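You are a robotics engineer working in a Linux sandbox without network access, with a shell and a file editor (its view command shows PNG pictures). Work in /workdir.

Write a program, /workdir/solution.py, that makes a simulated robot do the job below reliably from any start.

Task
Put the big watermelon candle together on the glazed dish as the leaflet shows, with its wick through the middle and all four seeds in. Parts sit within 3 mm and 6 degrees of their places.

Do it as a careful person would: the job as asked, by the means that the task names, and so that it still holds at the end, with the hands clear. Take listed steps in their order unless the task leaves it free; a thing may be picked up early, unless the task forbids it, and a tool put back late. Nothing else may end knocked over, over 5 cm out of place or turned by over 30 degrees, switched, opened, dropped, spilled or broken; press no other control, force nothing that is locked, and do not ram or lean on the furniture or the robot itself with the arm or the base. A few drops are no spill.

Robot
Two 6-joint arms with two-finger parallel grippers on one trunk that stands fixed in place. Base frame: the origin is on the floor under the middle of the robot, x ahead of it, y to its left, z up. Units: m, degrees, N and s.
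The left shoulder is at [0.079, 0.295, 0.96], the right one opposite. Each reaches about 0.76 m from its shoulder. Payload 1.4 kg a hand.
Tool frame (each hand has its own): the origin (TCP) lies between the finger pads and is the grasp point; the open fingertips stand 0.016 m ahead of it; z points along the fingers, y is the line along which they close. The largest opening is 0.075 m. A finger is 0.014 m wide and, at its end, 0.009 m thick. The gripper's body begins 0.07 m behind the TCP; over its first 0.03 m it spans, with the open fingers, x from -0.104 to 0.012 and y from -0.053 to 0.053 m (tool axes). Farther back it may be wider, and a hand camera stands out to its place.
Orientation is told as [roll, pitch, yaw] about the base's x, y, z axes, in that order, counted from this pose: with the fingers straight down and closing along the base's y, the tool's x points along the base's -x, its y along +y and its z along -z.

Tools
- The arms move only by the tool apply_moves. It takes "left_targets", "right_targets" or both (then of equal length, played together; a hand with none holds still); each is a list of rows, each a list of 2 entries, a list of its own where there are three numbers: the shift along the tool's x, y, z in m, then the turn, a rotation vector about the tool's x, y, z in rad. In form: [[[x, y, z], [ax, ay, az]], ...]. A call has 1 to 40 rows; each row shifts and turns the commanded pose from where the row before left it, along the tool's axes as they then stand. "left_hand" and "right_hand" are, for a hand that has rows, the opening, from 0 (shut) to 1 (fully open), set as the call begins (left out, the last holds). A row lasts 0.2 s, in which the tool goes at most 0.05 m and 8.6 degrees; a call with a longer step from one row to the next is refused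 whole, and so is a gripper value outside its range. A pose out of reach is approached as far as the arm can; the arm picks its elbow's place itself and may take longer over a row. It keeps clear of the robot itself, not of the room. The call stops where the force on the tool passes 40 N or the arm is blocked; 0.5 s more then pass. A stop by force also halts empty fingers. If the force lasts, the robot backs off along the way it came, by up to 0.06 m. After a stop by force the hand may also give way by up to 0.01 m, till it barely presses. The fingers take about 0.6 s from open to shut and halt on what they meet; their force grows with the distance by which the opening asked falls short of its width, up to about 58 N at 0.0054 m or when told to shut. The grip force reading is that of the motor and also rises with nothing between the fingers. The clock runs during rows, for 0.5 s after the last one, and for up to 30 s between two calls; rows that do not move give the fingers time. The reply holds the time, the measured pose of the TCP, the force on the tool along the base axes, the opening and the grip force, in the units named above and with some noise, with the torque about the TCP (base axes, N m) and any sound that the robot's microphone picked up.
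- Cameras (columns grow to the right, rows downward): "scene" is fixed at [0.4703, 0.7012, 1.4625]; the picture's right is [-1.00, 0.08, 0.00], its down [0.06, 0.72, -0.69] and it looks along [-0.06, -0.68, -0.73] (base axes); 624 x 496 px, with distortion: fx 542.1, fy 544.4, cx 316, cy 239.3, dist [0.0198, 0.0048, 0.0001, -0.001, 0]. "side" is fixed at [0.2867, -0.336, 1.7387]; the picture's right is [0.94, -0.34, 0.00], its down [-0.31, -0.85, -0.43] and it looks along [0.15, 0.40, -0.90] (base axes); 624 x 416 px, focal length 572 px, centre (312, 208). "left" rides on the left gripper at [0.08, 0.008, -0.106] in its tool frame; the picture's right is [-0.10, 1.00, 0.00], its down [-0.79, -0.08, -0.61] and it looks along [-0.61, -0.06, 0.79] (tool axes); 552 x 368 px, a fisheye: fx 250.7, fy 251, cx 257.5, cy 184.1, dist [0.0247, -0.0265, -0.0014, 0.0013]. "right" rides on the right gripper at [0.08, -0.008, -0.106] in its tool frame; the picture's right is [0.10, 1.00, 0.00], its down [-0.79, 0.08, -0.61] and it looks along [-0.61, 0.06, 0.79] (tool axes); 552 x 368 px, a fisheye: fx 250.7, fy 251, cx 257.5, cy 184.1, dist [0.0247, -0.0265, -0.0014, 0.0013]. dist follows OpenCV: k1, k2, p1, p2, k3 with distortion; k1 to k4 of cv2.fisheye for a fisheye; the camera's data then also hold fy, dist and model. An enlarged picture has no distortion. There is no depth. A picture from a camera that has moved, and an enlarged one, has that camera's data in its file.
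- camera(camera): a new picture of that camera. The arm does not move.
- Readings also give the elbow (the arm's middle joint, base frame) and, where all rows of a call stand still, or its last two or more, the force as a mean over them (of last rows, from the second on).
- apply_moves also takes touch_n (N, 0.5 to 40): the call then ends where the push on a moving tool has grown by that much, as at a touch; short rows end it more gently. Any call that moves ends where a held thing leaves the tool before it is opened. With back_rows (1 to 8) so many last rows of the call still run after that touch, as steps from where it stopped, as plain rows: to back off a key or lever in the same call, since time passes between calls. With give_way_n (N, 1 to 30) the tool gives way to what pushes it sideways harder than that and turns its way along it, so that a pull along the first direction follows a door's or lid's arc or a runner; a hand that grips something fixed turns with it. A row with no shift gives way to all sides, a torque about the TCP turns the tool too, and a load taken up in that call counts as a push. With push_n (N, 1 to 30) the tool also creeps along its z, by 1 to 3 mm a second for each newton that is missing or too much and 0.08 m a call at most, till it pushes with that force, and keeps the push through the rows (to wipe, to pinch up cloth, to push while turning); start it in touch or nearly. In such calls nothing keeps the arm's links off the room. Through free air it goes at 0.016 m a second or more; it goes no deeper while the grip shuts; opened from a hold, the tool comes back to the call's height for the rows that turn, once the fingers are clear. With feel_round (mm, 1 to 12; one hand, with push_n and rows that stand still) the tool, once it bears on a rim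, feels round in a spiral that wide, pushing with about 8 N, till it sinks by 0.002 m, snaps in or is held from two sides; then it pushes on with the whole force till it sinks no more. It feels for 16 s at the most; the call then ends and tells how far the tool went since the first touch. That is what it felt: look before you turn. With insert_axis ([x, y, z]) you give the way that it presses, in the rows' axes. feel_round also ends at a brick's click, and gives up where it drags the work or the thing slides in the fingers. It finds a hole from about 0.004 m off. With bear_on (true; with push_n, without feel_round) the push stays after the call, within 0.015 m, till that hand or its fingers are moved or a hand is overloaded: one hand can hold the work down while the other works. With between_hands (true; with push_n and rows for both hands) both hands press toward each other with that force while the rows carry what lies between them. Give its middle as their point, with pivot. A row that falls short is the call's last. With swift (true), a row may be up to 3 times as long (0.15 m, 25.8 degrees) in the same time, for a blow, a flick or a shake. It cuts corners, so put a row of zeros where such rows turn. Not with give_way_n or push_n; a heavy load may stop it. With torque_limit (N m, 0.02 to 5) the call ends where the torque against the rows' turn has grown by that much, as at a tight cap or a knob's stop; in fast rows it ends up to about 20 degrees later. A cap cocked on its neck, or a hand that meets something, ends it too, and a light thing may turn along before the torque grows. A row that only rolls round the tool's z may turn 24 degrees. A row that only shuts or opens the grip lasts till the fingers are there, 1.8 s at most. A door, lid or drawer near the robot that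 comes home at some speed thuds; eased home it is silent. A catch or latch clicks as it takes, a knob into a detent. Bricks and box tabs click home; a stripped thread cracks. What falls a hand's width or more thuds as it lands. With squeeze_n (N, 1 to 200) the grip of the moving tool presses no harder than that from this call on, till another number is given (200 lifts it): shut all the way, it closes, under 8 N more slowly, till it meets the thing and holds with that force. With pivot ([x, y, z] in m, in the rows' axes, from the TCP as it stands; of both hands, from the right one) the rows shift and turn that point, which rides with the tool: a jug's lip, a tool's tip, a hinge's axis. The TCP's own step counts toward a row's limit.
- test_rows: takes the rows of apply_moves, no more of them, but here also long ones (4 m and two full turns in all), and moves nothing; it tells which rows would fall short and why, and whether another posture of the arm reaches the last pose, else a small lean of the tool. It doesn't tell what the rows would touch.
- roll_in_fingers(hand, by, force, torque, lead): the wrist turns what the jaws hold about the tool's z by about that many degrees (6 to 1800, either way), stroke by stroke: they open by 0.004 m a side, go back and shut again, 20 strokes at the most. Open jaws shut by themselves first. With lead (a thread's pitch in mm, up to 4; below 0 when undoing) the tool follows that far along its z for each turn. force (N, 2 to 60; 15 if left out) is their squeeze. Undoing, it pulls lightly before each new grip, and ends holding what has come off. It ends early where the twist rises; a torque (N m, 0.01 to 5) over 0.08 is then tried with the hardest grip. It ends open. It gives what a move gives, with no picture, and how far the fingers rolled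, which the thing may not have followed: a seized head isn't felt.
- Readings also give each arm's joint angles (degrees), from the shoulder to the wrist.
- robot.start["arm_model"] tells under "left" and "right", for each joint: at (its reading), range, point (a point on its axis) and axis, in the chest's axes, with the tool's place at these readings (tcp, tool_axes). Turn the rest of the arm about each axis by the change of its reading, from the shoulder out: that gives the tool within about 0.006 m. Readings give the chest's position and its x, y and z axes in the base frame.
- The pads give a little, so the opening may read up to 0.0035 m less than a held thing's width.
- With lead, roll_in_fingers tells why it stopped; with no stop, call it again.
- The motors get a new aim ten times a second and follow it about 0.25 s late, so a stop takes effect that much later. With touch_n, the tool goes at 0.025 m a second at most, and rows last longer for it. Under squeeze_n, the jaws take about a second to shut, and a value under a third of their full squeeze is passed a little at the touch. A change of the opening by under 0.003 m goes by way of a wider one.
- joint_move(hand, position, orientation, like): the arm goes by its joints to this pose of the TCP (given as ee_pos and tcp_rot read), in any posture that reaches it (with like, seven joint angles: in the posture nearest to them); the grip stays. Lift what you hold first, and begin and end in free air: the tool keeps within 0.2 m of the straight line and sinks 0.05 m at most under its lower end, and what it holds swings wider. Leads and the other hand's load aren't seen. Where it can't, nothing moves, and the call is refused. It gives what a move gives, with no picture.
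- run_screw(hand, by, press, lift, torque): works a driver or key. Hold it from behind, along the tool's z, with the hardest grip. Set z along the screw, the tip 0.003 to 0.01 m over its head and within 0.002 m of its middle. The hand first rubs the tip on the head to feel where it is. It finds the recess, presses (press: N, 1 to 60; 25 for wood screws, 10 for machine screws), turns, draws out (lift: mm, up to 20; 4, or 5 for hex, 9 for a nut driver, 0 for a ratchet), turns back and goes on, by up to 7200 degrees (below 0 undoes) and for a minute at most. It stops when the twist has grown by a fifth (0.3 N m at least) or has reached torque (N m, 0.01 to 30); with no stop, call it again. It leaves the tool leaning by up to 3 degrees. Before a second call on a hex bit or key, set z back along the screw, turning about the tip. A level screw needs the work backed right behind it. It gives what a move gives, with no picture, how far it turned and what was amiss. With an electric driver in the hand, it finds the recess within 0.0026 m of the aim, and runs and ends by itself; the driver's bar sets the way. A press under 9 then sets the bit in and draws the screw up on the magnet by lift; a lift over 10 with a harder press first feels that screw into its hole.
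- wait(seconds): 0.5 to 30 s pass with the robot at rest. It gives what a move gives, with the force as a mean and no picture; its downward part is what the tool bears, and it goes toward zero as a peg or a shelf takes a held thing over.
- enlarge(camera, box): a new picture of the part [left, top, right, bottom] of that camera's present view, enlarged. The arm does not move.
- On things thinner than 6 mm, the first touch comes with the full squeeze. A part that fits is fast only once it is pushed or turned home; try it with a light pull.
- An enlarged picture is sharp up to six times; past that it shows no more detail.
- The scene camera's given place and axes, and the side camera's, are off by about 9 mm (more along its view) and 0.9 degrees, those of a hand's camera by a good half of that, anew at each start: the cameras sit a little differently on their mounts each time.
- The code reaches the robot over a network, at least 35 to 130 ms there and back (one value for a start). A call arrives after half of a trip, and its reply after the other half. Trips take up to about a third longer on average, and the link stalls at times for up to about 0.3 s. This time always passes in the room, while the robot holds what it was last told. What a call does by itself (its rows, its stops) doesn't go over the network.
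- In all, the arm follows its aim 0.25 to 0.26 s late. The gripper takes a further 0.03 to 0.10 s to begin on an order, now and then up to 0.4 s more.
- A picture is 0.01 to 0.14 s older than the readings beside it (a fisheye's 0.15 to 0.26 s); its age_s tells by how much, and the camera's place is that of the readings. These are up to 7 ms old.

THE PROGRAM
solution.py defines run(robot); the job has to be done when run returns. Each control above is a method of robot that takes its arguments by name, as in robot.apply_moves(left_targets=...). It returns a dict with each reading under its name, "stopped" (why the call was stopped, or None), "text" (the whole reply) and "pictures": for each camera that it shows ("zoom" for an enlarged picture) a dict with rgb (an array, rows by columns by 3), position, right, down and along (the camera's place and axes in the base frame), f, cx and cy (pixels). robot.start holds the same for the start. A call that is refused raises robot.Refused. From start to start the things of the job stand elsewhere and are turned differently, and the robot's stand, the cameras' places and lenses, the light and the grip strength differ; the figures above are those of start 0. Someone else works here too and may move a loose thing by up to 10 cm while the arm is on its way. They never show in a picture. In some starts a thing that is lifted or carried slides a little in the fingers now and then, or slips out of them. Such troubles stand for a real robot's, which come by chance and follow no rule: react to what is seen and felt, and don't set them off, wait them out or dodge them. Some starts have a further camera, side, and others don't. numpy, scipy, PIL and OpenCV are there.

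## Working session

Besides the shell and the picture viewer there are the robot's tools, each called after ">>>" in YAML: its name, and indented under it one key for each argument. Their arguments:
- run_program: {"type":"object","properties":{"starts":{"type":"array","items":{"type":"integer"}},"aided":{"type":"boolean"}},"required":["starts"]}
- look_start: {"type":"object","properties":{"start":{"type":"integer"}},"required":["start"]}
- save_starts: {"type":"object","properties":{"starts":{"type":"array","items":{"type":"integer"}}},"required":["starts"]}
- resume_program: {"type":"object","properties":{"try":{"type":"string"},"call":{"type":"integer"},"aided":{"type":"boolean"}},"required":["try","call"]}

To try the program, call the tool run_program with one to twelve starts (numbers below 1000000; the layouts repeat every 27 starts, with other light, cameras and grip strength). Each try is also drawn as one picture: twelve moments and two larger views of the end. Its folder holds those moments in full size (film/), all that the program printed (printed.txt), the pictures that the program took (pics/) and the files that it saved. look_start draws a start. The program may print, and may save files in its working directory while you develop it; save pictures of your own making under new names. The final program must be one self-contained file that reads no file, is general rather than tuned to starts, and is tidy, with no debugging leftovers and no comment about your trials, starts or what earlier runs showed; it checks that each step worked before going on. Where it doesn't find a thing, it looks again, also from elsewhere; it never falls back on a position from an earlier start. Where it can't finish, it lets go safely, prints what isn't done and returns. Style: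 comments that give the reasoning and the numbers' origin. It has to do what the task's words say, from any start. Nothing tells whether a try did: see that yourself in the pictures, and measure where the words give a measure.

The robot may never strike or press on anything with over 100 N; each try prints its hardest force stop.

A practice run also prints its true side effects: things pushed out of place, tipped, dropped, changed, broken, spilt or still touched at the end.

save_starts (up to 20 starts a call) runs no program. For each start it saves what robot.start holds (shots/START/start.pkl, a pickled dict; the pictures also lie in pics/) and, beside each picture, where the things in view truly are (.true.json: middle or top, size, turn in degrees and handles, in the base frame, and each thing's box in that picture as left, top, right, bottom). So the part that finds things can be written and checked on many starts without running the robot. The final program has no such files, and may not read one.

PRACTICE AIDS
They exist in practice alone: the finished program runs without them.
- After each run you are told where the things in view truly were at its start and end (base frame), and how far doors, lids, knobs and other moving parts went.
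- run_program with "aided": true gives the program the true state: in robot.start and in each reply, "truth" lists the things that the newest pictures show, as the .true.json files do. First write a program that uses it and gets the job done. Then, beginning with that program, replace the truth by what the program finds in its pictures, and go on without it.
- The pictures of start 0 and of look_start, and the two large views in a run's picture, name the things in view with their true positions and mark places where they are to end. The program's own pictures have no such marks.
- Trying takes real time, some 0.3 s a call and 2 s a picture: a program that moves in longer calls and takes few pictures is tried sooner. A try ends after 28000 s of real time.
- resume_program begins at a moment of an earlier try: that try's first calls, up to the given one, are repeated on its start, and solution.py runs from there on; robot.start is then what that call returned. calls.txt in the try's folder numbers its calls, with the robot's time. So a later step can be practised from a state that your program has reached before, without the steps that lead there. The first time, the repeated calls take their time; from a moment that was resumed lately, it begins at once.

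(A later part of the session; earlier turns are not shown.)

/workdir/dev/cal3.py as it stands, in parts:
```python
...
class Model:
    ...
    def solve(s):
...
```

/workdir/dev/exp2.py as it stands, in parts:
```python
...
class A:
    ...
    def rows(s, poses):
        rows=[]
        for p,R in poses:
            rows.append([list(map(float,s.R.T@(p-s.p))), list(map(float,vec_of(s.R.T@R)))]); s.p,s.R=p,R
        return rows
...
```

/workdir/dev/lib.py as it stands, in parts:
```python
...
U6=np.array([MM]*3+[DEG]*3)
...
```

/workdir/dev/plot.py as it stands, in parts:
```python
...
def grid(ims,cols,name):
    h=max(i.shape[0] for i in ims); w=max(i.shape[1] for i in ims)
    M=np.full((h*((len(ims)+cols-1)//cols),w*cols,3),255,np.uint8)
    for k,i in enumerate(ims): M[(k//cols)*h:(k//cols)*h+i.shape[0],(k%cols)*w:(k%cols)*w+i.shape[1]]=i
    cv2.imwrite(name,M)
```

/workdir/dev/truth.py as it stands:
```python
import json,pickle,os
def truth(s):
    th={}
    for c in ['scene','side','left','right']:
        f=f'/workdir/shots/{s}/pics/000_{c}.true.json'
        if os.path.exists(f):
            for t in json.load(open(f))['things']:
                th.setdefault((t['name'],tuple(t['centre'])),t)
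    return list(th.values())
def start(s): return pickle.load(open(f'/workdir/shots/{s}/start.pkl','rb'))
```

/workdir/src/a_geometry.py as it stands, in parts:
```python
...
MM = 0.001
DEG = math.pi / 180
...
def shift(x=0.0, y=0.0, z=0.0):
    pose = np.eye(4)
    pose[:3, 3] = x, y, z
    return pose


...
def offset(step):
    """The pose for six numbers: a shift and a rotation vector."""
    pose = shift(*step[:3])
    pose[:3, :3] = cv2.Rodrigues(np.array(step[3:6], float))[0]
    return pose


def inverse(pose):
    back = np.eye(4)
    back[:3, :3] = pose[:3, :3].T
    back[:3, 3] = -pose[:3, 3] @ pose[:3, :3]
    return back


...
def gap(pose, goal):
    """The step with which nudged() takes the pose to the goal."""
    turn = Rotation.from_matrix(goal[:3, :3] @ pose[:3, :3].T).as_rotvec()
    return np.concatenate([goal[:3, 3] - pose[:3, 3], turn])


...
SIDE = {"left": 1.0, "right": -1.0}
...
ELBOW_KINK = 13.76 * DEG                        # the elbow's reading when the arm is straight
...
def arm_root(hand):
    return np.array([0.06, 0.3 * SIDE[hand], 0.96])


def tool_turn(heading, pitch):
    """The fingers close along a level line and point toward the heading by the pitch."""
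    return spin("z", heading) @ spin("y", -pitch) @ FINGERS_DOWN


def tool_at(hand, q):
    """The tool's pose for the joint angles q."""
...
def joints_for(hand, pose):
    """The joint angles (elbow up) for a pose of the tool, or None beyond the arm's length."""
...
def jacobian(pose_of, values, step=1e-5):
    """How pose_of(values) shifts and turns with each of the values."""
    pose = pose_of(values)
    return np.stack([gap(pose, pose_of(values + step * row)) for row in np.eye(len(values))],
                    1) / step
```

```bash
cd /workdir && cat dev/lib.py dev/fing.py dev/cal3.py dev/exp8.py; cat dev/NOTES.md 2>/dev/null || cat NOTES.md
```

```text
import glob,pickle,sys
for f in sorted(glob.glob('/workdir/src/[a-y]_*.py')): exec(compile(open(f).read(),f,'exec'))
from plot import grid,panel
from truth import truth
np.set_printoptions(precision=2,suppress=True,linewidth=200)
U6=np.array([MM]*3+[DEG]*3)
def show(pic,items=(),k=1.0,text='',gain=110,mask=True):
    im=np.clip(pic.colours[...,::-1]*gain,0,255).astype(np.uint8).copy()
    if mask: im[(cv2.dilate(pic.hidden,np.ones((3,3)))>0)&(pic.hidden==0)]=(0,255,255)
    im=cv2.resize(im,None,fx=k,fy=k,interpolation=cv2.INTER_CUBIC if k>1 else cv2.INTER_AREA)
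    for edges,pose in items:
        for e in edges(carry(inverse(pose),pic.eye)):
            uv=pic.pixels(carry(pose,e.points))
            if len(uv):
                for u in uv[pic.sees(uv)]*k: im[max(0,int(u[1]-.5)):int(u[1]+1.5),max(0,int(u[0]-.5)):int(u[0]+1.5)]=(255,0,255)
    cv2.putText(im,text,(4,14),0,.45,(255,255,255),1); return im
from lib import *
from scipy.optimize import least_squares
S=(0,3,8,9,11,14,16,22,23)
arms=[]
for s in S:
    L=pickle.load(open(f'/workdir/runs/011_start{s}/log.pkl','rb'))
    for h in ('left','right'):
        g=np.median(np.array([e['pic']['rgb'][20:120,150:400] for e in L if e['hand']==h and e['tag']=='cal']).reshape(-1,3),0)
        arms.append([(Picture(e['pic'],e['mount'],g),(.075 if e['r'][h+'_gripper_width']>.05 else .01875)) for e in L if e['hand']==h and e['tag']=='tips'])
print(arms[0][0][0].pose,[a[0][1] for a in arms][:4],[a[1][1] for a in arms][:4])
V0=np.array([[6,20,-40],[6,7,-14],[6,6,-10],[6,2.5,14.5],[6,1.3,16],[5,0,15.5],[-6,0,16],[-34,1,-9]])*MM
def edges(V,w):
    def f(eye):
        out=[]
        for s in (1,-1):
            P=(V+[0,w/2,0])*[1,s,1]; ins=(np.array([0,.004+w/2,-.02]))*[1,s,1]
            out.append(Edge(P[:6],P[:6].mean(0)*0+np.array([.006,s*(w/2-.002),-.03]),'dark',.7*MM,closed=False))
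            if s*(s*w/2-eye[1])>.008: out.append(Edge(P[5:],np.array([.006,s*(w/2+.01),-.02]),'dark',1.5*MM,closed=False))
        return out
    return f
def fit_arm(a,V,T,reach):
    class Two:pass
    info=[]
    for p,w in a: T=Fit([p],edges(V,w),T,[3*MM]*3+[.3*DEG]*3,reach).pose; reach=min(reach,2*MM)
    return T
Ts=[fit_arm(a,V0,np.eye(4),9*MM) for a in arms]
def pts(V,w,s,i,t): P=(V+[0,w/2,0])*[1,s,1]; return P[i]*(1-t[:,None])+P[i+1]*t[:,None]
V=V0.copy()
for reach in (14,10,6,4,3,3):
    obs=[]
    for k,a in enumerate(arms):
        for p,w in a:
            eye=carry(inverse(Ts[k]),p.eye)
            for s in (1,-1):
                for i in range(len(V)-1):
                    if i>=5 and s*(s*w/2-eye[1])<.008: continue
                    P=(V+[0,w/2,0])*[1,s,1]; n=length(P[i+1]-P[i])
                    e=Edge(P[i:i+2],np.array([.006,s*(w/2-.002),-.03]) if i<5 else np.array([.006,s*(w/2+.01),-.02]),'dark',n/(12 if n>.008 else 4),closed=False)
                    X,N,M,ok=find_edges(p,Ts[k],e,reach)
                    if ok.any(): obs.append((k,p,w,s,i,length(X[ok]-P[i])/n,N[ok],M[ok]))
    def unpack(y): return V0+y[:V0.size].reshape(-1,3)*MM*3,[offset(z*[3.5*MM,3.5*MM,3.5*MM,.4*DEG,.4*DEG,.4*DEG]) for z in y[V0.size:].reshape(-1,6)]
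    def res(y):
        V,Ts=unpack(y)
        return np.concatenate([np.sum((p.pixels(carry(Ts[k],pts(V,w,s,i,t)))-M)*N,1) for k,p,w,s,i,t,N,M in obs]+[y*.7,[(V[4,2]-.016)/1e-5,(V[4,0]+V[6,0])/1e-5,V[6,1]/1e-5,V[5,1]/1e-5,V[7,1]/1e-5]])
    y=np.r_[(V-V0).ravel()/MM/3,np.concatenate([gap(np.eye(4),T)/[3.5*MM,3.5*MM,3.5*MM,.4*DEG,.4*DEG,.4*DEG] for T in Ts])]
    for it in range(3):
        r=res(y); n=len(r)-len(y)-5; J=np.zeros((len(r),len(y)))
        for j in range(V0.size): d=y.copy(); d[j]+=1e-4; J[:,j]=(res(d)-r)/1e-4
        own=np.r_[np.concatenate([[o[0]]*len(o[5]) for o in obs]),[-1]*V0.size,np.repeat(range(len(arms)),6),[-1]*5]
        for j in range(6):
            d=y.copy(); d[V0.size+j::6]+=1e-4; dr=(res(d)-r)/1e-4
            for k in range(len(arms)): J[own==k,V0.size+6*k+j]=dr[own==k]
        w=np.r_[1/(1+(r[:n]/max(.6,reach/4))**2),np.ones(len(r)-n)]
        y=y-np.linalg.solve(J.T@(J*w[:,None]),J.T@(r*w))
    V,Ts=unpack(y); print(reach,np.median(abs(r[:n])))
print(V/MM); G=np.array([gap(np.eye(4),T)/U6 for T in Ts]); print(G.mean(0),G.std(0))
pickle.dump((V,Ts),open('fing.pkl','wb'))
grid([show(p,[(edges(V,w),Ts[k])],1,gain=170) for k in (0,3,12) for p,w in arms[k]],3,'/tmp/m.png')
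D=[]
for a,T in zip(arms,Ts):
    F=Fit([a[0][0]],edges(V,.075),np.eye(4),[4*MM]*3+[.4*DEG]*3,12*MM); D.append(np.r_[gap(T,F.pose)/U6,F.support])
print(np.array(D))
from lib import *
import time
class Model:
    SPREAD=np.r_[[3*DEG]*6,.03,.03,.012,.7*DEG,.7*DEG,.1*DEG,[1*MM]*3,[.2*DEG]*3,[.012]*6]
    MID=np.array([0,.6,1.3,1.,0,0])
    NOISE=np.diag(np.array([.6*MM]*3+[.12*DEG]*3)**2)
    def __init__(s,hand,mount): s.hand,s.mount,s.y,s.obs=hand,mount,np.zeros(len(s.SPREAD)),[]; s.cov=np.eye(len(s.y))
    def tool(s,q,y=None):
        e=(s.y if y is None else y)*s.SPREAD; r=shift(*arm_root(s.hand))
        return r@offset(e[6:12])@inverse(r)@tool_at(s.hand,q+e[:6]+e[18:24]*(q-s.MID))@offset(e[12:18])
    def cam(s,q,y=None): return s.tool(q,y)@s.mount
    def noise(s,q):
        A=np.eye(6); l=s.cam(q)[:3,3]-s.tool(q)[:3,3]; A[:3,3:]=np.cross(np.eye(3),l).T
        return A@s.NOISE@A.T
    def spread(s,q):
        J=jacobian(lambda y:s.cam(q,y),s.y); return J@s.cov@J.T+s.noise(q)
    def solve(s):
        for _ in range(3):
            H=np.eye(len(s.y)); g=-s.y.copy(); s.m=[]
            for q,T,I in s.obs:
                J=jacobian(lambda y:s.cam(q,y),s.y); r=gap(s.cam(q),T); W=I@np.linalg.inv(np.eye(6)+s.noise(q)@I); m=r@W@r; s.m.append(m)
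                if _>0: W=W/(1+m/30)
                H+=J.T@W@J; g+=J.T@W@r
            s.y=s.y+np.linalg.solve(H,g)
        s.cov=np.linalg.inv(H)
def blob(mask,pic,near=None):
    n,lab,st,ce=cv2.connectedComponentsWithStats(mask.astype(np.uint8)); return lab==1+np.argmax(st[1:,4])
def calibrate(s,verbose=False):
    L=pickle.load(open(f'/workdir/runs/011_start{s}/log.pkl','rb'))
    D=[t for e in L for t in e.get('truth') or [] if 'dish' in t['name']][0]['centre']; B=shift(D[0]+.05,D[1],BOARD_TOP); out={}
    for h in ('left','right'):
        E=[e for e in L if e['hand']==h and e['tag']=='cal']; tip=[e for e in L if e['hand']==h and e['tag']=='tips'][0]
        def reading(e): return joints_for(h,camera_pose(e['pic'])@inverse(e['mount']))
        p=Picture(E[0]['pic'],camera_pose(E[0]['pic']),1.).without([carry(camera_pose(E[0]['pic'])@inverse(E[0]['mount']),x) for x in gripper_solids(.075)],8*MM)
        uv=p.pixels(carry(B,box(np.linspace(-.13,.13,20),np.linspace(-.3,.3,40),(0,)))); grey=np.median(sample(p.colours,uv[p.sees(uv)]),0)
        F=Fit([Picture(tip['pic'],tip['mount'],grey)],finger_edges,np.eye(4),[4*MM]*3+[.4*DEG]*3,12*MM)
        M=Model(h,inverse(F.pose)@tip['mount']); pics=[]
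        for k,e in enumerate(E):
            q=reading(e); cam=M.cam(q); C=M.spread(q)
            p=Picture(e['pic'],cam,grey).without([carry(M.tool(q),x) for x in gripper_solids(.075)],2*MM)
            o=shift(*p.eye); edges=lambda eye,o=o:[moved(x,inverse(o)@B) for x in board_edges(carry(inverse(B)@o,eye))]
            sd=np.sqrt(np.diag(C)); guess=o
            if k<2:
                teal=(tone(p.colours,'teal')>.5)&(p.hidden==0); m=blob(teal,p); v,u=np.nonzero(m); (cu,cv_),_=cv2.minEnclosingCircle(np.c_[u,v].astype(np.float32)+.5)
                a,b=unit(carry(B,[*DISH_ON_BOARD,.02])-p.eye),p.rays(np.array([cu,cv_]))
                if k==0: guess=nudged(o,np.r_[0,0,0,np.cross(a,b)])
            reach=min(.03,3*length(sd[3:])*.3+.003) if k else .03
            F=Fit([p],edges,guess,C,reach)
            T=o@inverse(F.pose)@cam; p.pose=T; pics.append((p,F.support,F.seen,gap(cam,T)/U6,q))
            if F.support>.5: M.obs.append((q,T,F.information)); M.solve()
        out[h]=(M,pics,grey)
        if verbose: print(s,h[0],'sup',np.array([x[1] for x in pics]),'m',np.round(M.m).astype(int),'grey',grey.round())
    return B,out
def moved(e,T): e.points=carry(T,e.points); e.along=e.along@T[:3,:3].T; e.outward=e.outward@T[:3,:3].T; return e
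if __name__=='__main__':
    R={}; ims=[]
    for s in (0,3,8,9,11,14,16,22,23):
        B,out=R[s]=calibrate(s,True)
        if s in(3,): ims+=[show(p,[(board_edges,B)],.8,f'{su:.2f} {n}') for h in out for p,su,n,g,q in out[h][1][:8:2]]
    pickle.dump({s:(B,{h:(M.y,M.mount,M.obs,pics,g) for h,(M,pics,g) in o.items()}) for s,(B,o) in R.items()},open('cal3.pkl','wb'))
    Y=np.array([M.y for B,o in R.values() for M,_,_ in o.values()]); print(Y.mean(0)); print(Y.std(0))
    grid(ims,4,'/tmp/m.png')
def read_tool(reply, hand):
    pose = shift(*reply[hand + "_ee_pos"])
    pose[:3, :3] = Rotation.from_euler("xyz", reply[hand + "_tcp_rot"], degrees=True).as_matrix()
    return pose @ FINGERS_DOWN
BP=np.array([0.5,1.35,0.95,1.1,1.0,0.8])*DEG; BN=np.array([0.5,1.9,1.1,1.3,1.0,0.8])*DEG
import pickle
LOG=[]
class A:
    def __init__(s,robot,hand):
        s.robot,s.hand=robot,hand; s.aim=read_tool(robot.start,hand); s.r=robot.start; s.mount=inverse(s.aim)@campose(robot.start["pictures"][hand]); s.pic=robot.start["pictures"][hand]
    def q(s): return joints_for(s.hand,read_tool(s.r,s.hand))
    def play(s,qs,**kw):
        rows=[]
        for q in qs:
            st=np.round(gap(np.eye(4),inverse(s.aim)@tool_at(s.hand,q)),4); s.aim=s.aim@offset(st); rows.append([st[:3].tolist(),st[3:].tolist()])
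        s.r=s.robot.apply_moves(**{s.hand+"_targets":rows},**kw)
        if s.r["stopped"]: print("STOP",s.r["stopped"])
    def goq(s,q,**kw):
        q0=s.q(); d=q-q0; g=gap(tool_at(s.hand,q0),tool_at(s.hand,q))
        n=int(max(2,length(g[:3])/.02,length(g[3:])/(4.5*DEG),abs(d).max()/(4.5*DEG)))+1; L=np.where(d>0,BP,-BN)*np.clip(abs(d)/(.2*DEG),0,1)
        qs=[q0+L]+[q0+d*k/n+L for k in range(1,n+1)]+[q+L]*2+[q]
        for k in range(0,len(qs),40): s.play(qs[k:k+40],**kw)
    def go(s,p,heading,pitch,**kw):
        p=np.array(p,float)
        for k in range(40):
            q=joints_for(s.hand,shift(*p)@tool_turn(heading*DEG,pitch*DEG))
            if q is not None and q[2]>38*DEG and q[3]<84*DEG: break
            if q is not None and q[3]>=84*DEG and q[2]>60*DEG: pitch+=2
            else: p[:2]+=unit(arm_root(s.hand)[:2]-p[:2])*.01
        s.goq(q,**kw)
    def shot(s,tag):
        r=s.robot.camera(camera=s.hand); LOG.append(dict(tag=tag,hand=s.hand,pic=r["pictures"][s.hand],mount=s.mount,r={k:v for k,v in s.r.items() if k.startswith(s.hand)},truth=r.get("truth")))
    def zoom(s,tag,box):
        r=s.robot.enlarge(camera=s.hand,box=box); LOG.append(dict(tag=tag,hand=s.hand,pic=r["pictures"]["zoom"],mount=s.mount,r={k:v for k,v in s.r.items() if k.startswith(s.hand)},box=box))
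def campose(pic):
    T=shift(*pic["position"]); u,_,vt=np.linalg.svd(np.column_stack([pic["right"],pic["down"],pic["along"]])); T[:3,:3]=u@vt; return T
def run(robot):
    arms=[A(robot,h) for h in ("left","right")]
    for a in arms: a.go([.25,.48*SIDE[a.hand],1.0],0,8)
    D=None
    for a in arms:
        s=SIDE[a.hand]; a.go([.33,.17*s,.95],-25*s,5); a.shot("cal")
        if D is None: D=[t for t in LOG[-1]["truth"] if "dish" in t["name"]][0]["centre"]
        x,y=D[:2]
        for dx,dy,z,h,p in ((-.03,.10,.90,0,0),(-.01,.03,.87,-95,12),(.09,.06,.88,-20,25),(.0,.06,.87,40,18),(.06,.26,.88,0,20),(.03,.27,.87,75,5),(-.05,.30,.89,-65,10),(-.05,.27,.90,0,-5)):
            a.go([x+dx,y+dy*s,z],h*s,p); a.shot("cal")
        a.go([x,y+.2*s,.86],0,0); cx,cy=int(a.pic["cx"]),int(a.pic["cy"])
        a.zoom("tips",[cx-100,cy-60,cx+100,cy+140])
        a.play([a.q()]*4,**{a.hand+"_hand":.25}); a.zoom("tips",[cx-55,cy-45,cx+55,cy+65])
        a.go([.25,.48*s,1.0],0,8,**{a.hand+"_hand":1})
    pickle.dump(LOG,open("log.pkl","wb"))
    a=arms[1]; T=shift(.33,-.3,.93)@tool_turn(0,10*DEG); a.go(T[:3,3]+[0,0,.02],0,10)
    def bands(tag):
        q0=a.q(); e=[]
        for d in (1,-1,1,-1):
            a.goq(q0+d*np.array([2,1.5,-2,2,2,2])*DEG); e.append(a.q()-q0-d*np.array([2,1.5,-2,2,2,2])*DEG)
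        print(tag,(np.mean(e,0)/DEG).round(2)); a.goq(q0)
    if D[0]>.4:
        bands("before"); a.r=robot.joint_move(hand="right",position=T[:3,3].tolist(),orientation=[0,-10,0],like=a.r["right_joint angles"]); print((gap(T,read_tool(a.r,"right"))/[MM,MM,MM,DEG,DEG,DEG]).round(1),a.r["time"]); a.aim=T; bands("after")
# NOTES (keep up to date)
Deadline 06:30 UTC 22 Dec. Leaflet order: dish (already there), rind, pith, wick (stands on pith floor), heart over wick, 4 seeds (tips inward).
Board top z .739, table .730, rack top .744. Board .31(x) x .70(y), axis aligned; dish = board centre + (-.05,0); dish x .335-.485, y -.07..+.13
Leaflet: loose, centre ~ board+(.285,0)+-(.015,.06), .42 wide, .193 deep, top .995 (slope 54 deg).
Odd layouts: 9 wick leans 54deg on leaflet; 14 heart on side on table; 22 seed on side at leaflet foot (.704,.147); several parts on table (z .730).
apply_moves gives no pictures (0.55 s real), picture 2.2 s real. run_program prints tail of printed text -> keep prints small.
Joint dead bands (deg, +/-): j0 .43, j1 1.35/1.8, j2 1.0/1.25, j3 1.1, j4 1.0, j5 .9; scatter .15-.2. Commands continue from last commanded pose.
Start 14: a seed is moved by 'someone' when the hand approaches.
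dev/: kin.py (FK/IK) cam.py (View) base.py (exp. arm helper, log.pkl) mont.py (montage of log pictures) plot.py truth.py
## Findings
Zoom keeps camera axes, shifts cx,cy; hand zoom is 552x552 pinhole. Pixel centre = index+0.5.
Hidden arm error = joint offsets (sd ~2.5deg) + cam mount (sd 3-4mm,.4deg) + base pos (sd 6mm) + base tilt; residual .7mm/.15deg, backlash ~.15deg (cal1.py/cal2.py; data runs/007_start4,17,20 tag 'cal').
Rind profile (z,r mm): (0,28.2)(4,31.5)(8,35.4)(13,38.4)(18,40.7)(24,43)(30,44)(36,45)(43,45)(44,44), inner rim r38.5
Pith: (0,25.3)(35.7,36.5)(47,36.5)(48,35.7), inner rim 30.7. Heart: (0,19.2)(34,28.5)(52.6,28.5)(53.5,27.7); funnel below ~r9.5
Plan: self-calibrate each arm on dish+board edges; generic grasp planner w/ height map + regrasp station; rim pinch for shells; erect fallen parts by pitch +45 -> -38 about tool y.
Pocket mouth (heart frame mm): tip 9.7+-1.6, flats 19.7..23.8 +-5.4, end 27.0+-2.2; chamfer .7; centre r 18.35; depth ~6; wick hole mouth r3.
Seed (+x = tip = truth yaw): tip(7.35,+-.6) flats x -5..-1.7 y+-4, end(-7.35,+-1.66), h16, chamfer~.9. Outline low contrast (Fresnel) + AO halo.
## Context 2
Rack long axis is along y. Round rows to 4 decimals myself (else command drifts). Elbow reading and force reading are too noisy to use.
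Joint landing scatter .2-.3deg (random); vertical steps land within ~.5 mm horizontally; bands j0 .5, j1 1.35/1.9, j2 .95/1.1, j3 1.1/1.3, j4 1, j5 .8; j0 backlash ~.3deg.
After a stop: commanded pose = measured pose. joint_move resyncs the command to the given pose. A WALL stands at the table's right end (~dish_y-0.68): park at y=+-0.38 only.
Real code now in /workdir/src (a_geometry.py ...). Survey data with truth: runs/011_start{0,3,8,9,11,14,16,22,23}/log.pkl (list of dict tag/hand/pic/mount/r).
```

View /workdir/start0/pics/000_scene.png

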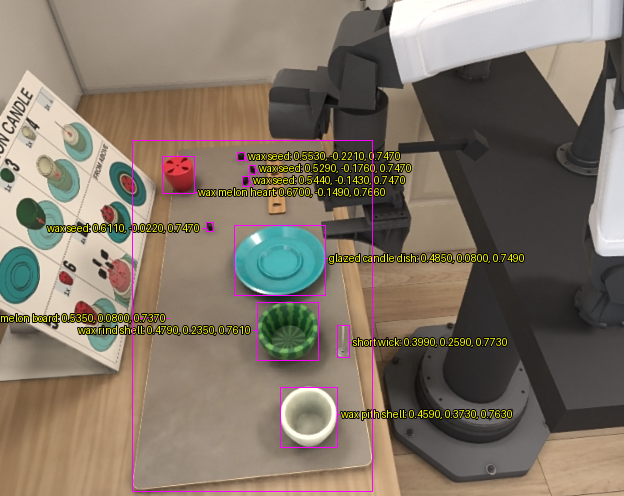

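```bash
cd /workdir/dev && cat lay.py truth.py plot.py mos.py && python3 lay.py
```

```text
from truth import *
import numpy as np, cv2
from plot import grid
ims=[]
for s in range(27):
    T=truth(s); im=np.full((300,480,3),255,np.uint8); k=480
    P=lambda x,y:(int(240-y*k),int(300-(x-0.2)*k))
    for t in T:
        c=t['centre']; n=t['name']
        if 'board' in n or 'leaflet' in n:
            a,b=t['size'][1]/2,t['size'][0]/2; cv2.rectangle(im,P(c[0]-a,c[1]-b),P(c[0]+a,c[1]+b),(150,150,150))
        else:
            col={'rind':(0,130,0),'pith':(0,200,200),'wick':(255,0,255),'heart':(0,0,255),'seed':(0,0,0),'dish':(200,200,0)}
            cc=[v for kk,v in col.items() if kk in n][0]
            cv2.circle(im,P(*c[:2]),int(t['size'][0]/2*k),cc,-1 if t['tilt']>5 or 'seed' in n else 1)
            if 'seed' in n: a=np.radians(t['yaw']); cv2.line(im,P(*c[:2]),P(c[0]+.02*np.cos(a),c[1]+.02*np.sin(a)),cc)
            if 'dish' in n: cv2.rectangle(im,P(c[0]-.085,c[1]-.225),P(c[0]+.085,c[1]-.195),(0,120,200))
    for y in (.3,-.3): cv2.circle(im,P(.06,y),int(.483*k),(230,230,230)); cv2.circle(im,P(.06,y),int(.62*k),(230,210,210))
    cv2.putText(im,str(s),(5,15),0,.5,(0,0,0)); ims.append(im)
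grid(ims,4,'/tmp/m.png')
import json,pickle,os
def truth(s):
    th={}
    for c in ['scene','side','left','right']:
        f=f'/workdir/shots/{s}/pics/000_{c}.true.json'
        if os.path.exists(f):
            for t in json.load(open(f))['things']:
                th.setdefault((t['name'],tuple(t['centre'])),t)
    return list(th.values())
def start(s): return pickle.load(open(f'/workdir/shots/{s}/start.pkl','rb'))
import numpy as np, cv2
COL=[(200,0,0),(0,0,220),(0,150,0),(0,150,200),(200,0,200),(150,150,0),(0,0,0)]
def panel(series,title='',w=700,h=230,dots=True,lines=True):
    im=np.full((h,w,3),255,np.uint8)
    xs=np.concatenate([np.asarray(s[0],float) for s in series]); ys=np.concatenate([np.asarray(s[1],float) for s in series])
    x0,x1,y0,y1=np.nanmin(xs),np.nanmax(xs),np.nanmin(ys),np.nanmax(ys)
    if y1==y0:y1+=1
    if x1==x0:x1+=1
    P=lambda x,y:(int(55+(x-x0)/(x1-x0)*(w-65)),int(h-20-(y-y0)/(y1-y0)*(h-40)))
    for y in np.linspace(y0,y1,5):
        cv2.line(im,P(x0,y),P(x1,y),(225,225,225)); cv2.putText(im,f'{y:.3g}' if abs(y)<10 else f'{y:.2f}',(0,P(x0,y)[1]+4),0,0.38,(0,0,0))
    for x in np.linspace(x0,x1,6):
        cv2.line(im,P(x,y0),P(x,y1),(225,225,225)); cv2.putText(im,f'{x:.3g}',(P(x,y0)[0]-15,h-4),0,0.38,(0,0,0))
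    if y0<0<y1: cv2.line(im,P(x0,0),P(x1,0),(120,120,120))
    for i,(x,y) in enumerate(series):
        pts=[P(a,b) for a,b in zip(x,y) if np.isfinite(b)]
        if lines:
            for a,b in zip(pts,pts[1:]): cv2.line(im,a,b,COL[i%7],1,cv2.LINE_AA)
        if dots:
            for a in pts: cv2.circle(im,a,2,COL[i%7],-1)
    cv2.putText(im,title,(60,14),0,0.5,(0,0,0))
    return im
def grid(ims,cols,name):
    h=max(i.shape[0] for i in ims); w=max(i.shape[1] for i in ims)
    M=np.full((h*((len(ims)+cols-1)//cols),w*cols,3),255,np.uint8)
    for k,i in enumerate(ims): M[(k//cols)*h:(k//cols)*h+i.shape[0],(k%cols)*w:(k%cols)*w+i.shape[1]]=i
    cv2.imwrite(name,M)
from lib import *
R=pickle.load(open('cal3.pkl','rb'))
def mosaic(s,z,xr,yr,res):
    B,o=R[s]; X,Y=np.meshgrid(np.arange(xr[1],xr[0],-res),np.arange(yr[1],yr[0],-res),indexing='ij'); P=np.stack([X+B[0,3],Y+B[1,3],np.full_like(X,z)],-1); A=[]
    for h in o:
        for p,su,n,g,q in o[h][3]:
            if su<.7: continue
            uv=p.pixels(P); c=sample(p.colours,uv); d=P-p.eye; ok=p.sees(uv)&(length(d)<.5); c[~ok]=np.nan; A.append(c)
    import warnings; warnings.simplefilter('ignore')
    im=np.clip(np.nan_to_num(np.nanmedian(A,0))[...,::-1]*130,0,255).astype(np.uint8).copy()
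    st=.05 if res>.0005 else .01
    for x in np.arange(np.ceil(xr[0]/st),xr[1]/st)*st: v=int((xr[1]-x)/res); cv2.line(im,(0,v),(8,v),(0,255,255)); cv2.putText(im,f'{x*1e3:.0f}',(10,v+4),0,.35,(0,255,255))
    for y in np.arange(np.ceil(yr[0]/st),yr[1]/st)*st: u=int((yr[1]-y)/res); cv2.line(im,(u,0),(u,8),(0,255,255)); cv2.putText(im,f'{y*1e3:.0f}',(u-12,20),0,.3,(0,255,255))
    return im
if __name__=='__main__':
    grid([mosaic(3,.73,(-.22,.45),(-.75,.5),.0014),mosaic(22,.73,(-.22,.45),(-.75,.5),.0014),mosaic(22,.744,(-.1,.0),(-.33,-.09),.00027),mosaic(11,.73,(-.22,.45),(-.75,.5),.0014)],2,'/tmp/m.png')
```

View /tmp/m.png

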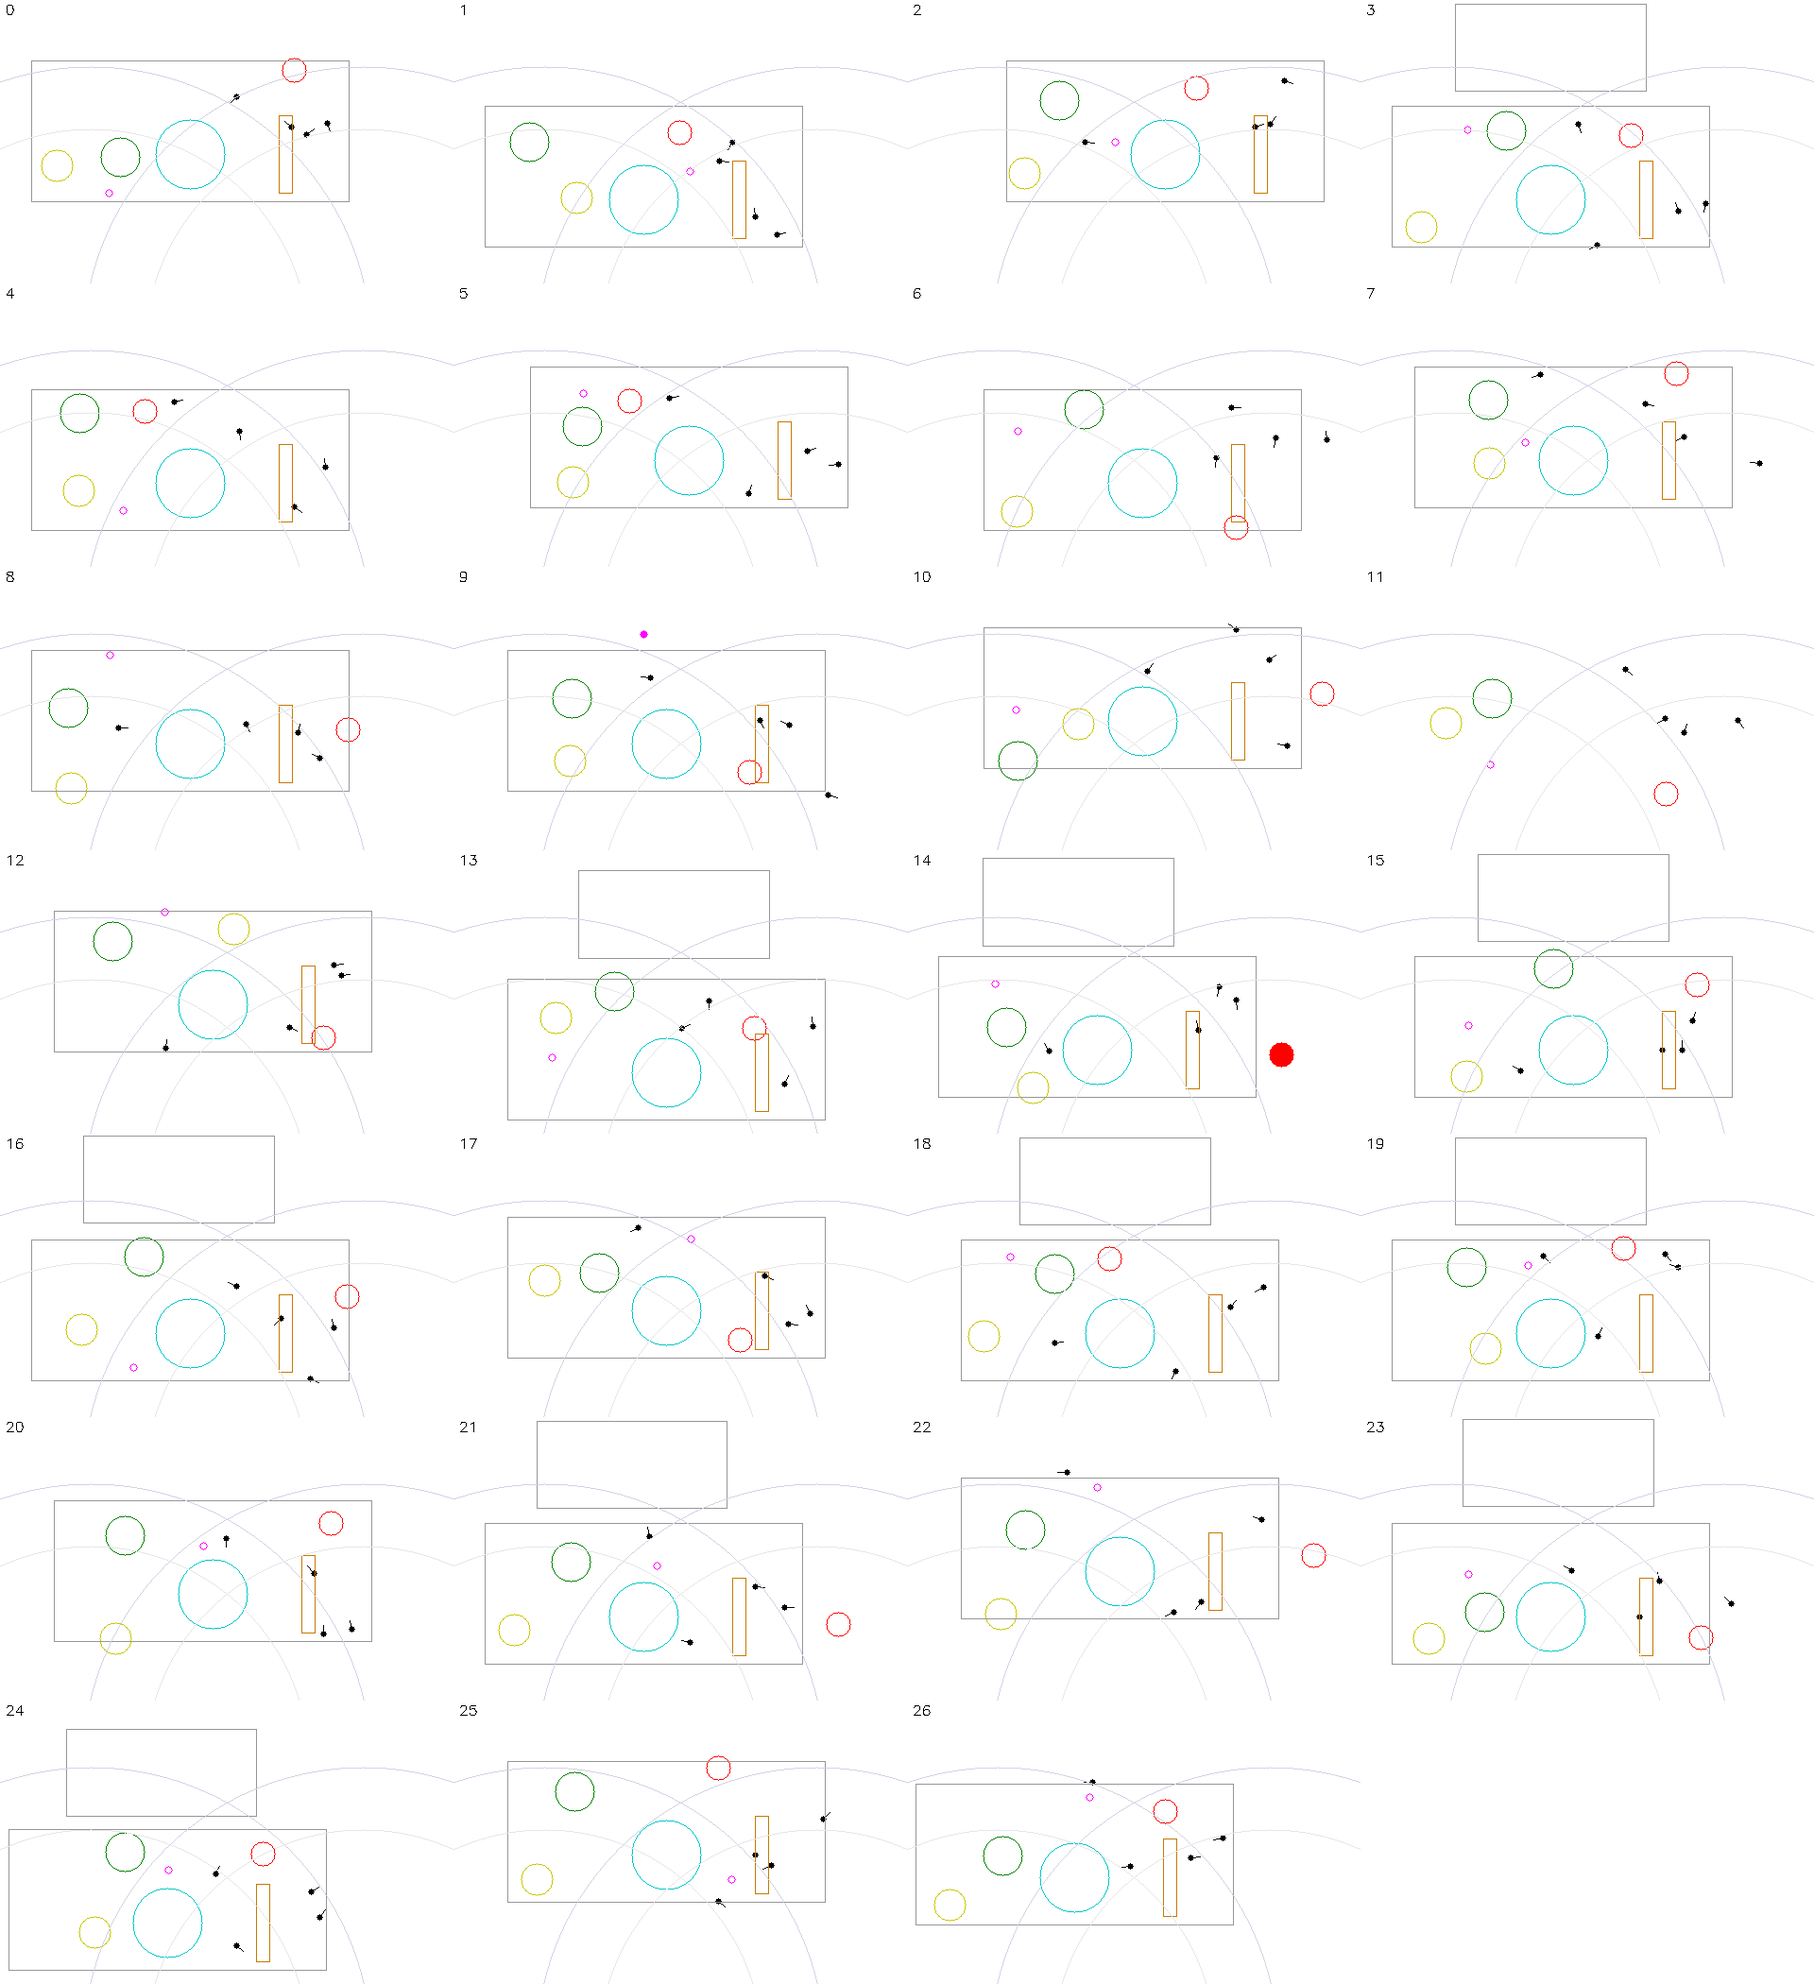

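```bash
cd /workdir/dev && cat > cal4.py <<'E'
from lib import *
R=pickle.load(open('cal3.pkl','rb'))
A=[(h,o[h][1],o[h][0],[(q,T,I) for q,T,I in o[h][2]],[x[4] for x in o[h][3]],[x[1] for x in o[h][3]]) for s,(B,o) in R.items() for h in o if min(x[1] for x in o[h][3])>.6]
pickle.dump(A,open('cal4.pkl','wb')); print(len(A))
E
python3 cal4.py; cat > cal5.py <<'E'
from lib import *
A=pickle.load(open('cal4.pkl','rb'))
def feats(q):
    f,w=q[1]+q[2]-ELBOW_KINK,q[1]+q[2]+q[3]
    return np.array([math.sin(q[1]),math.sin(f),math.sin(w)])
names=[f'o{j}' for j in range(6)]+['bx','by','bz','brx','bry','brz','tx','ty','tz','trx','try','trz']+[f'g{j}' for j in range(6)]+[f'b{j}' for j in range(6)]+['s1u','s1f','s2f','s2w','s3w','s4','s3x','s4x']
MID=np.array([0,.6,1.3,1.,0,0])
def cam(h,mount,q,sl,e):
    r=shift(*arm_root(h)); u,f,w=feats(q); T=tool_at(h,q); 
    d=np.array([0,e[30]*u+e[31]*f,e[32]*f+e[33]*w,e[34]*math.sin(q[1]+q[2]+q[3])*math.cos(q[4])+e[36]*math.cos(q[5]),e[35]*math.sin(q[4])+e[37]*math.sin(q[5]),0])
    return r@offset(e[6:12])@inverse(r)@tool_at(h,q+e[:6]+e[18:24]*(q-MID)-e[24:30]*sl+d)@offset(e[12:18])@mount
SP=np.r_[[3*DEG]*6,.03,.03,.012,.7*DEG,.7*DEG,.1*DEG,[1*MM]*3,[.2*DEG]*3,[.012]*6]
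D=[]
for h,mount,y,obs,qs,su in A:
    e0=np.r_[y*SP,np.zeros(14)]; prev=joints_for(h,shift(.25,.48*SIDE[h],1.0)@tool_turn(0,8*DEG)); rows=[]
    for q,T,I in obs:
        sl=np.clip((q-prev)/(.3*DEG),-1,1); prev=q
        J=jacobian(lambda e:cam(h,mount,q,sl,e),e0); r=gap(cam(h,mount,q,sl,e0),T)+J@e0
        Am=np.eye(6); l=cam(h,mount,q,sl,e0)[:3,3]-tool_at(h,q)[:3,3]; Am[:3,3:]=np.cross(np.eye(3),l).T
        rows.append((J,r,Am,np.linalg.inv(I+np.eye(6)*1e-2)))
    D.append((np.vstack([x[0] for x in rows]),np.concatenate([x[1] for x in rows]),[x[2] for x in rows],[x[3] for x in rows]))
from scipy.linalg import block_diag
U=np.r_[[DEG]*6,[MM]*3,[DEG]*3,[MM]*3,[DEG]*3,[.01]*6,[DEG]*14]
sd=np.r_[[2.]*6,10,10,6,.5,.5,.2,1,1,1,.2,.2,.2,[.5]*6,[.05]*6,[.2]*8]*U; mu=np.zeros(38); nz=np.array([.4*MM,.08*DEG,1.])
msd=np.r_[[.5]*6,5,5,5,1,1,.2,1,1,1,.2,.2,.2,[1.]*6,[.3]*6,[1.]*8]*U
def nll(sd,nz,give=False):
    H=np.diag(msd**-2); g=np.zeros(38); c=0
    for J,r,Am,C in D:
        N=block_diag(*[a@np.diag([nz[0]**2]*3+[nz[1]**2]*3)@a.T+c_*nz[2]**2 for a,c_ in zip(Am,C)]); S=N+(J*sd**2)@J.T; Si=np.linalg.inv(S)
        H+=J.T@Si@J; g+=J.T@Si@r; c+=r@Si@r+np.linalg.slogdet(S)[1]
    mu=np.linalg.solve(H,g)
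    return (mu,np.sqrt(np.diag(np.linalg.inv(H)))) if give else c-g@mu+np.linalg.slogdet(H)[1]
best=nll(sd,nz)
for it in range(4):
    for v in (nz,sd):
        for i in range(len(v)):
            for f in (1.5,1/1.5):
                v[i]*=f; c=nll(sd,nz)
                if c<best-.2: best=c; break
                v[i]/=f
mu,er=nll(sd,nz,True); print(best,nz/[MM,DEG,1])
for n,m,e_,s in zip(names,mu/U,er/U,sd/U): print(f'{n}:{m:.2f}±{e_:.2f} sd{s:.2f}',end=' | ')
E
time OMP_NUM_THREADS=1 python3 cal5.py
```

```text
17
-10529.672431980325 [0.27 0.05 0.67]
o0:0.01±0.21 sd0.40 | o1:0.64±0.38 sd0.40 | o2:0.84±0.37 sd0.40 | o3:-0.19±0.36 sd2.00 | o4:-0.10±0.27 sd1.33 | o5:0.22±0.42 sd3.00 | bx:0.95±2.19 sd10.00 | by:1.12±0.72 sd2.96 | bz:-4.48±0.98 sd1.78 | brx:-0.00±0.06 sd0.22 | bry:-0.93±0.08 sd0.33 | brz:0.00±0.19 sd0.20 | tx:-0.32±0.31 sd0.44 | ty:0.14±0.19 sd0.44 | tz:-4.26±0.32 sd0.20 | trx:-0.01±0.02 sd0.09 | try:0.08±0.10 sd0.04 | trz:-0.04±0.19 sd0.20 | g0:-0.13±0.04 sd0.10 | g1:-1.47±0.47 sd0.10 | g2:-0.59±0.10 sd0.22 | g3:0.81±0.21 sd0.10 | g4:-0.10±0.86 sd0.15 | g5:-0.05±0.03 sd0.10 | b0:0.03±0.01 sd0.03 | b1:0.01±0.01 sd0.01 | b2:-0.01±0.01 sd0.01 | b3:0.05±0.01 sd0.01 | b4:0.05±0.01 sd0.01 | b5:0.05±0.01 sd0.01 | s1u:0.92±0.31 sd0.04 | s1f:-0.94±0.36 sd0.09 | s2f:0.12±0.40 sd0.13 | s2w:0.12±0.06 sd0.04 | s3w:0.98±0.17 sd0.06 | s4:-0.40±0.51 sd0.13 | s3x:-0.31±0.08 sd0.04 | s4x:0.18±0.10 sd0.06 | 
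real	0m9.637s
user	0m9.525s
sys	0m0.105s
```

```bash
cd /workdir/dev && cat >> cal5.py <<'E'
print()
sd0,msd0=sd.copy(),msd.copy()
def trial(drop,nosd=()):
    global msd
    sd=sd0.copy(); msd=msd0.copy(); 
    for n in drop.split(): sd[names.index(n)]=msd[names.index(n)]=1e-9
    sd[24:]=1e-9
    z=nz.copy(); best=nll(sd,z)
    for it in range(2):
      for v,ix in ((z,range(3)),(sd,range(12,24))):
        for i in ix:
            for f in (1.4,1/1.4):
                v[i]*=f; c=nll(sd,z)
                if c<best-.2: best=c; break
                v[i]/=f
    mu,er=nll(sd,z,True); print(drop,'->',round(best),z/[MM,DEG,1]); print('   ',' '.join(f'{n}:{m:.2f}({s:.2f})' for n,m,e_,s in zip(names,mu/U,er/U,sd/U) if abs(m)>2*e_ and abs(m)>1e-3))
trial('s1u s1f s2f s2w s3w s4 s3x s4x b1 b2 o1 o2 o3'.replace(' o1 o2 o3',''))
trial('s1u s1f s2f s2w s3w s4 b1 b2')
trial('s1u s1f s2f s2w s4 b1 b2 g0 g5')
trial('s1u s2f s2w s4 b1 b2 g0 g5')
E
time OMP_NUM_THREADS=1 python3 cal5.py | tail -8
```

```text
s1u s1f s2f s2w s3w s4 s3x s4x b1 b2 -> -10110 [0.37 0.07 0.67]
    o2:0.54(0.40) bz:-7.62(1.78) bry:-0.95(0.33) tx:-1.11(0.44) tz:-4.53(0.20) try:-0.15(0.04) g0:-0.12(0.10) g2:-0.68(0.16) g3:-0.77(0.07) g4:-1.06(0.15) b0:0.03(0.00) b3:0.07(0.00) b4:0.06(0.00) b5:0.04(0.00)
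s1u s1f s2f s2w s3w s4 b1 b2 -> -10197 [0.37 0.07 0.67]
    o2:0.44(0.40) bz:-8.34(1.78) bry:-0.93(0.33) tz:-4.65(0.20) g0:-0.12(0.10) g2:-0.72(0.16) g3:-0.77(0.07) g4:-0.66(0.15) b0:0.03(0.00) b3:0.08(0.00) b4:0.05(0.00) b5:0.05(0.00) s3x:-0.25(0.00)
s1u s1f s2f s2w s4 b1 b2 g0 g5 -> -10197 [0.37 0.07 0.48]
    o2:0.89(0.40) bz:-4.82(1.78) bry:-0.92(0.33) tx:-0.84(0.44) tz:-4.08(0.20) g2:-0.46(0.16) g3:0.59(0.07) g4:-0.75(0.15) b0:0.03(0.00) b3:0.05(0.00) b4:0.05(0.00) b5:0.05(0.00) s3w:1.03(0.00) s3x:-0.17(0.00)
s1u s2f s2w s4 b1 b2 g0 g5 -> -10242 [0.37 0.07 0.48]
    o1:1.32(0.40) o2:1.05(0.40) bz:-3.98(1.78) bry:-0.92(0.33) tx:-0.77(0.44) tz:-4.13(0.20) g2:-0.52(0.16) g3:0.80(0.07) g4:-0.75(0.15) b0:0.03(0.00) b3:0.06(0.00) b4:0.05(0.00) b5:0.05(0.00) s1f:-1.16(0.00) s3w:1.12(0.00) s3x:-0.18(0.00)
real	0m12.405s
user	0m12.335s
sys	0m0.069s
```

```bash
cd /workdir/dev && python3 -c "
from lib import *
V,Ts=pickle.load(open('fing.pkl','rb'));G=np.array([gap(np.eye(4),T)/U6 for T in Ts]);print(G.mean(0),G.std(0));print(V/MM)
L=pickle.load(open('/workdir/runs/011_start3/log.pkl','rb'))
E=[e for e in L if e['tag']=='tips']
print([e['r'][e['hand']+'_gripper_width'] for e in E])
grid([e['pic']['rgb'][...,::-1] for e in E[:2]]+[L[1]['pic']['rgb'][...,::-1]],3,'/tmp/m.png')
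"
```

```text
[ 0.16 -0.   -1.88 -0.12 -0.    0.05] [3.25 3.74 4.42 0.24 0.33 0.31]
[[  5.71  19.96 -40.08]
 [  5.94   8.2  -12.49]
 [  5.66   7.61  -9.94]
 [  5.78   2.96  15.6 ]
 [  6.12   1.9   16.  ]
 [  5.28  -0.    16.  ]
 [ -6.12   0.    15.71]
 [-28.26   0.01 -13.2 ]]
[0.075, 0.0184, 0.075, 0.0184]
```

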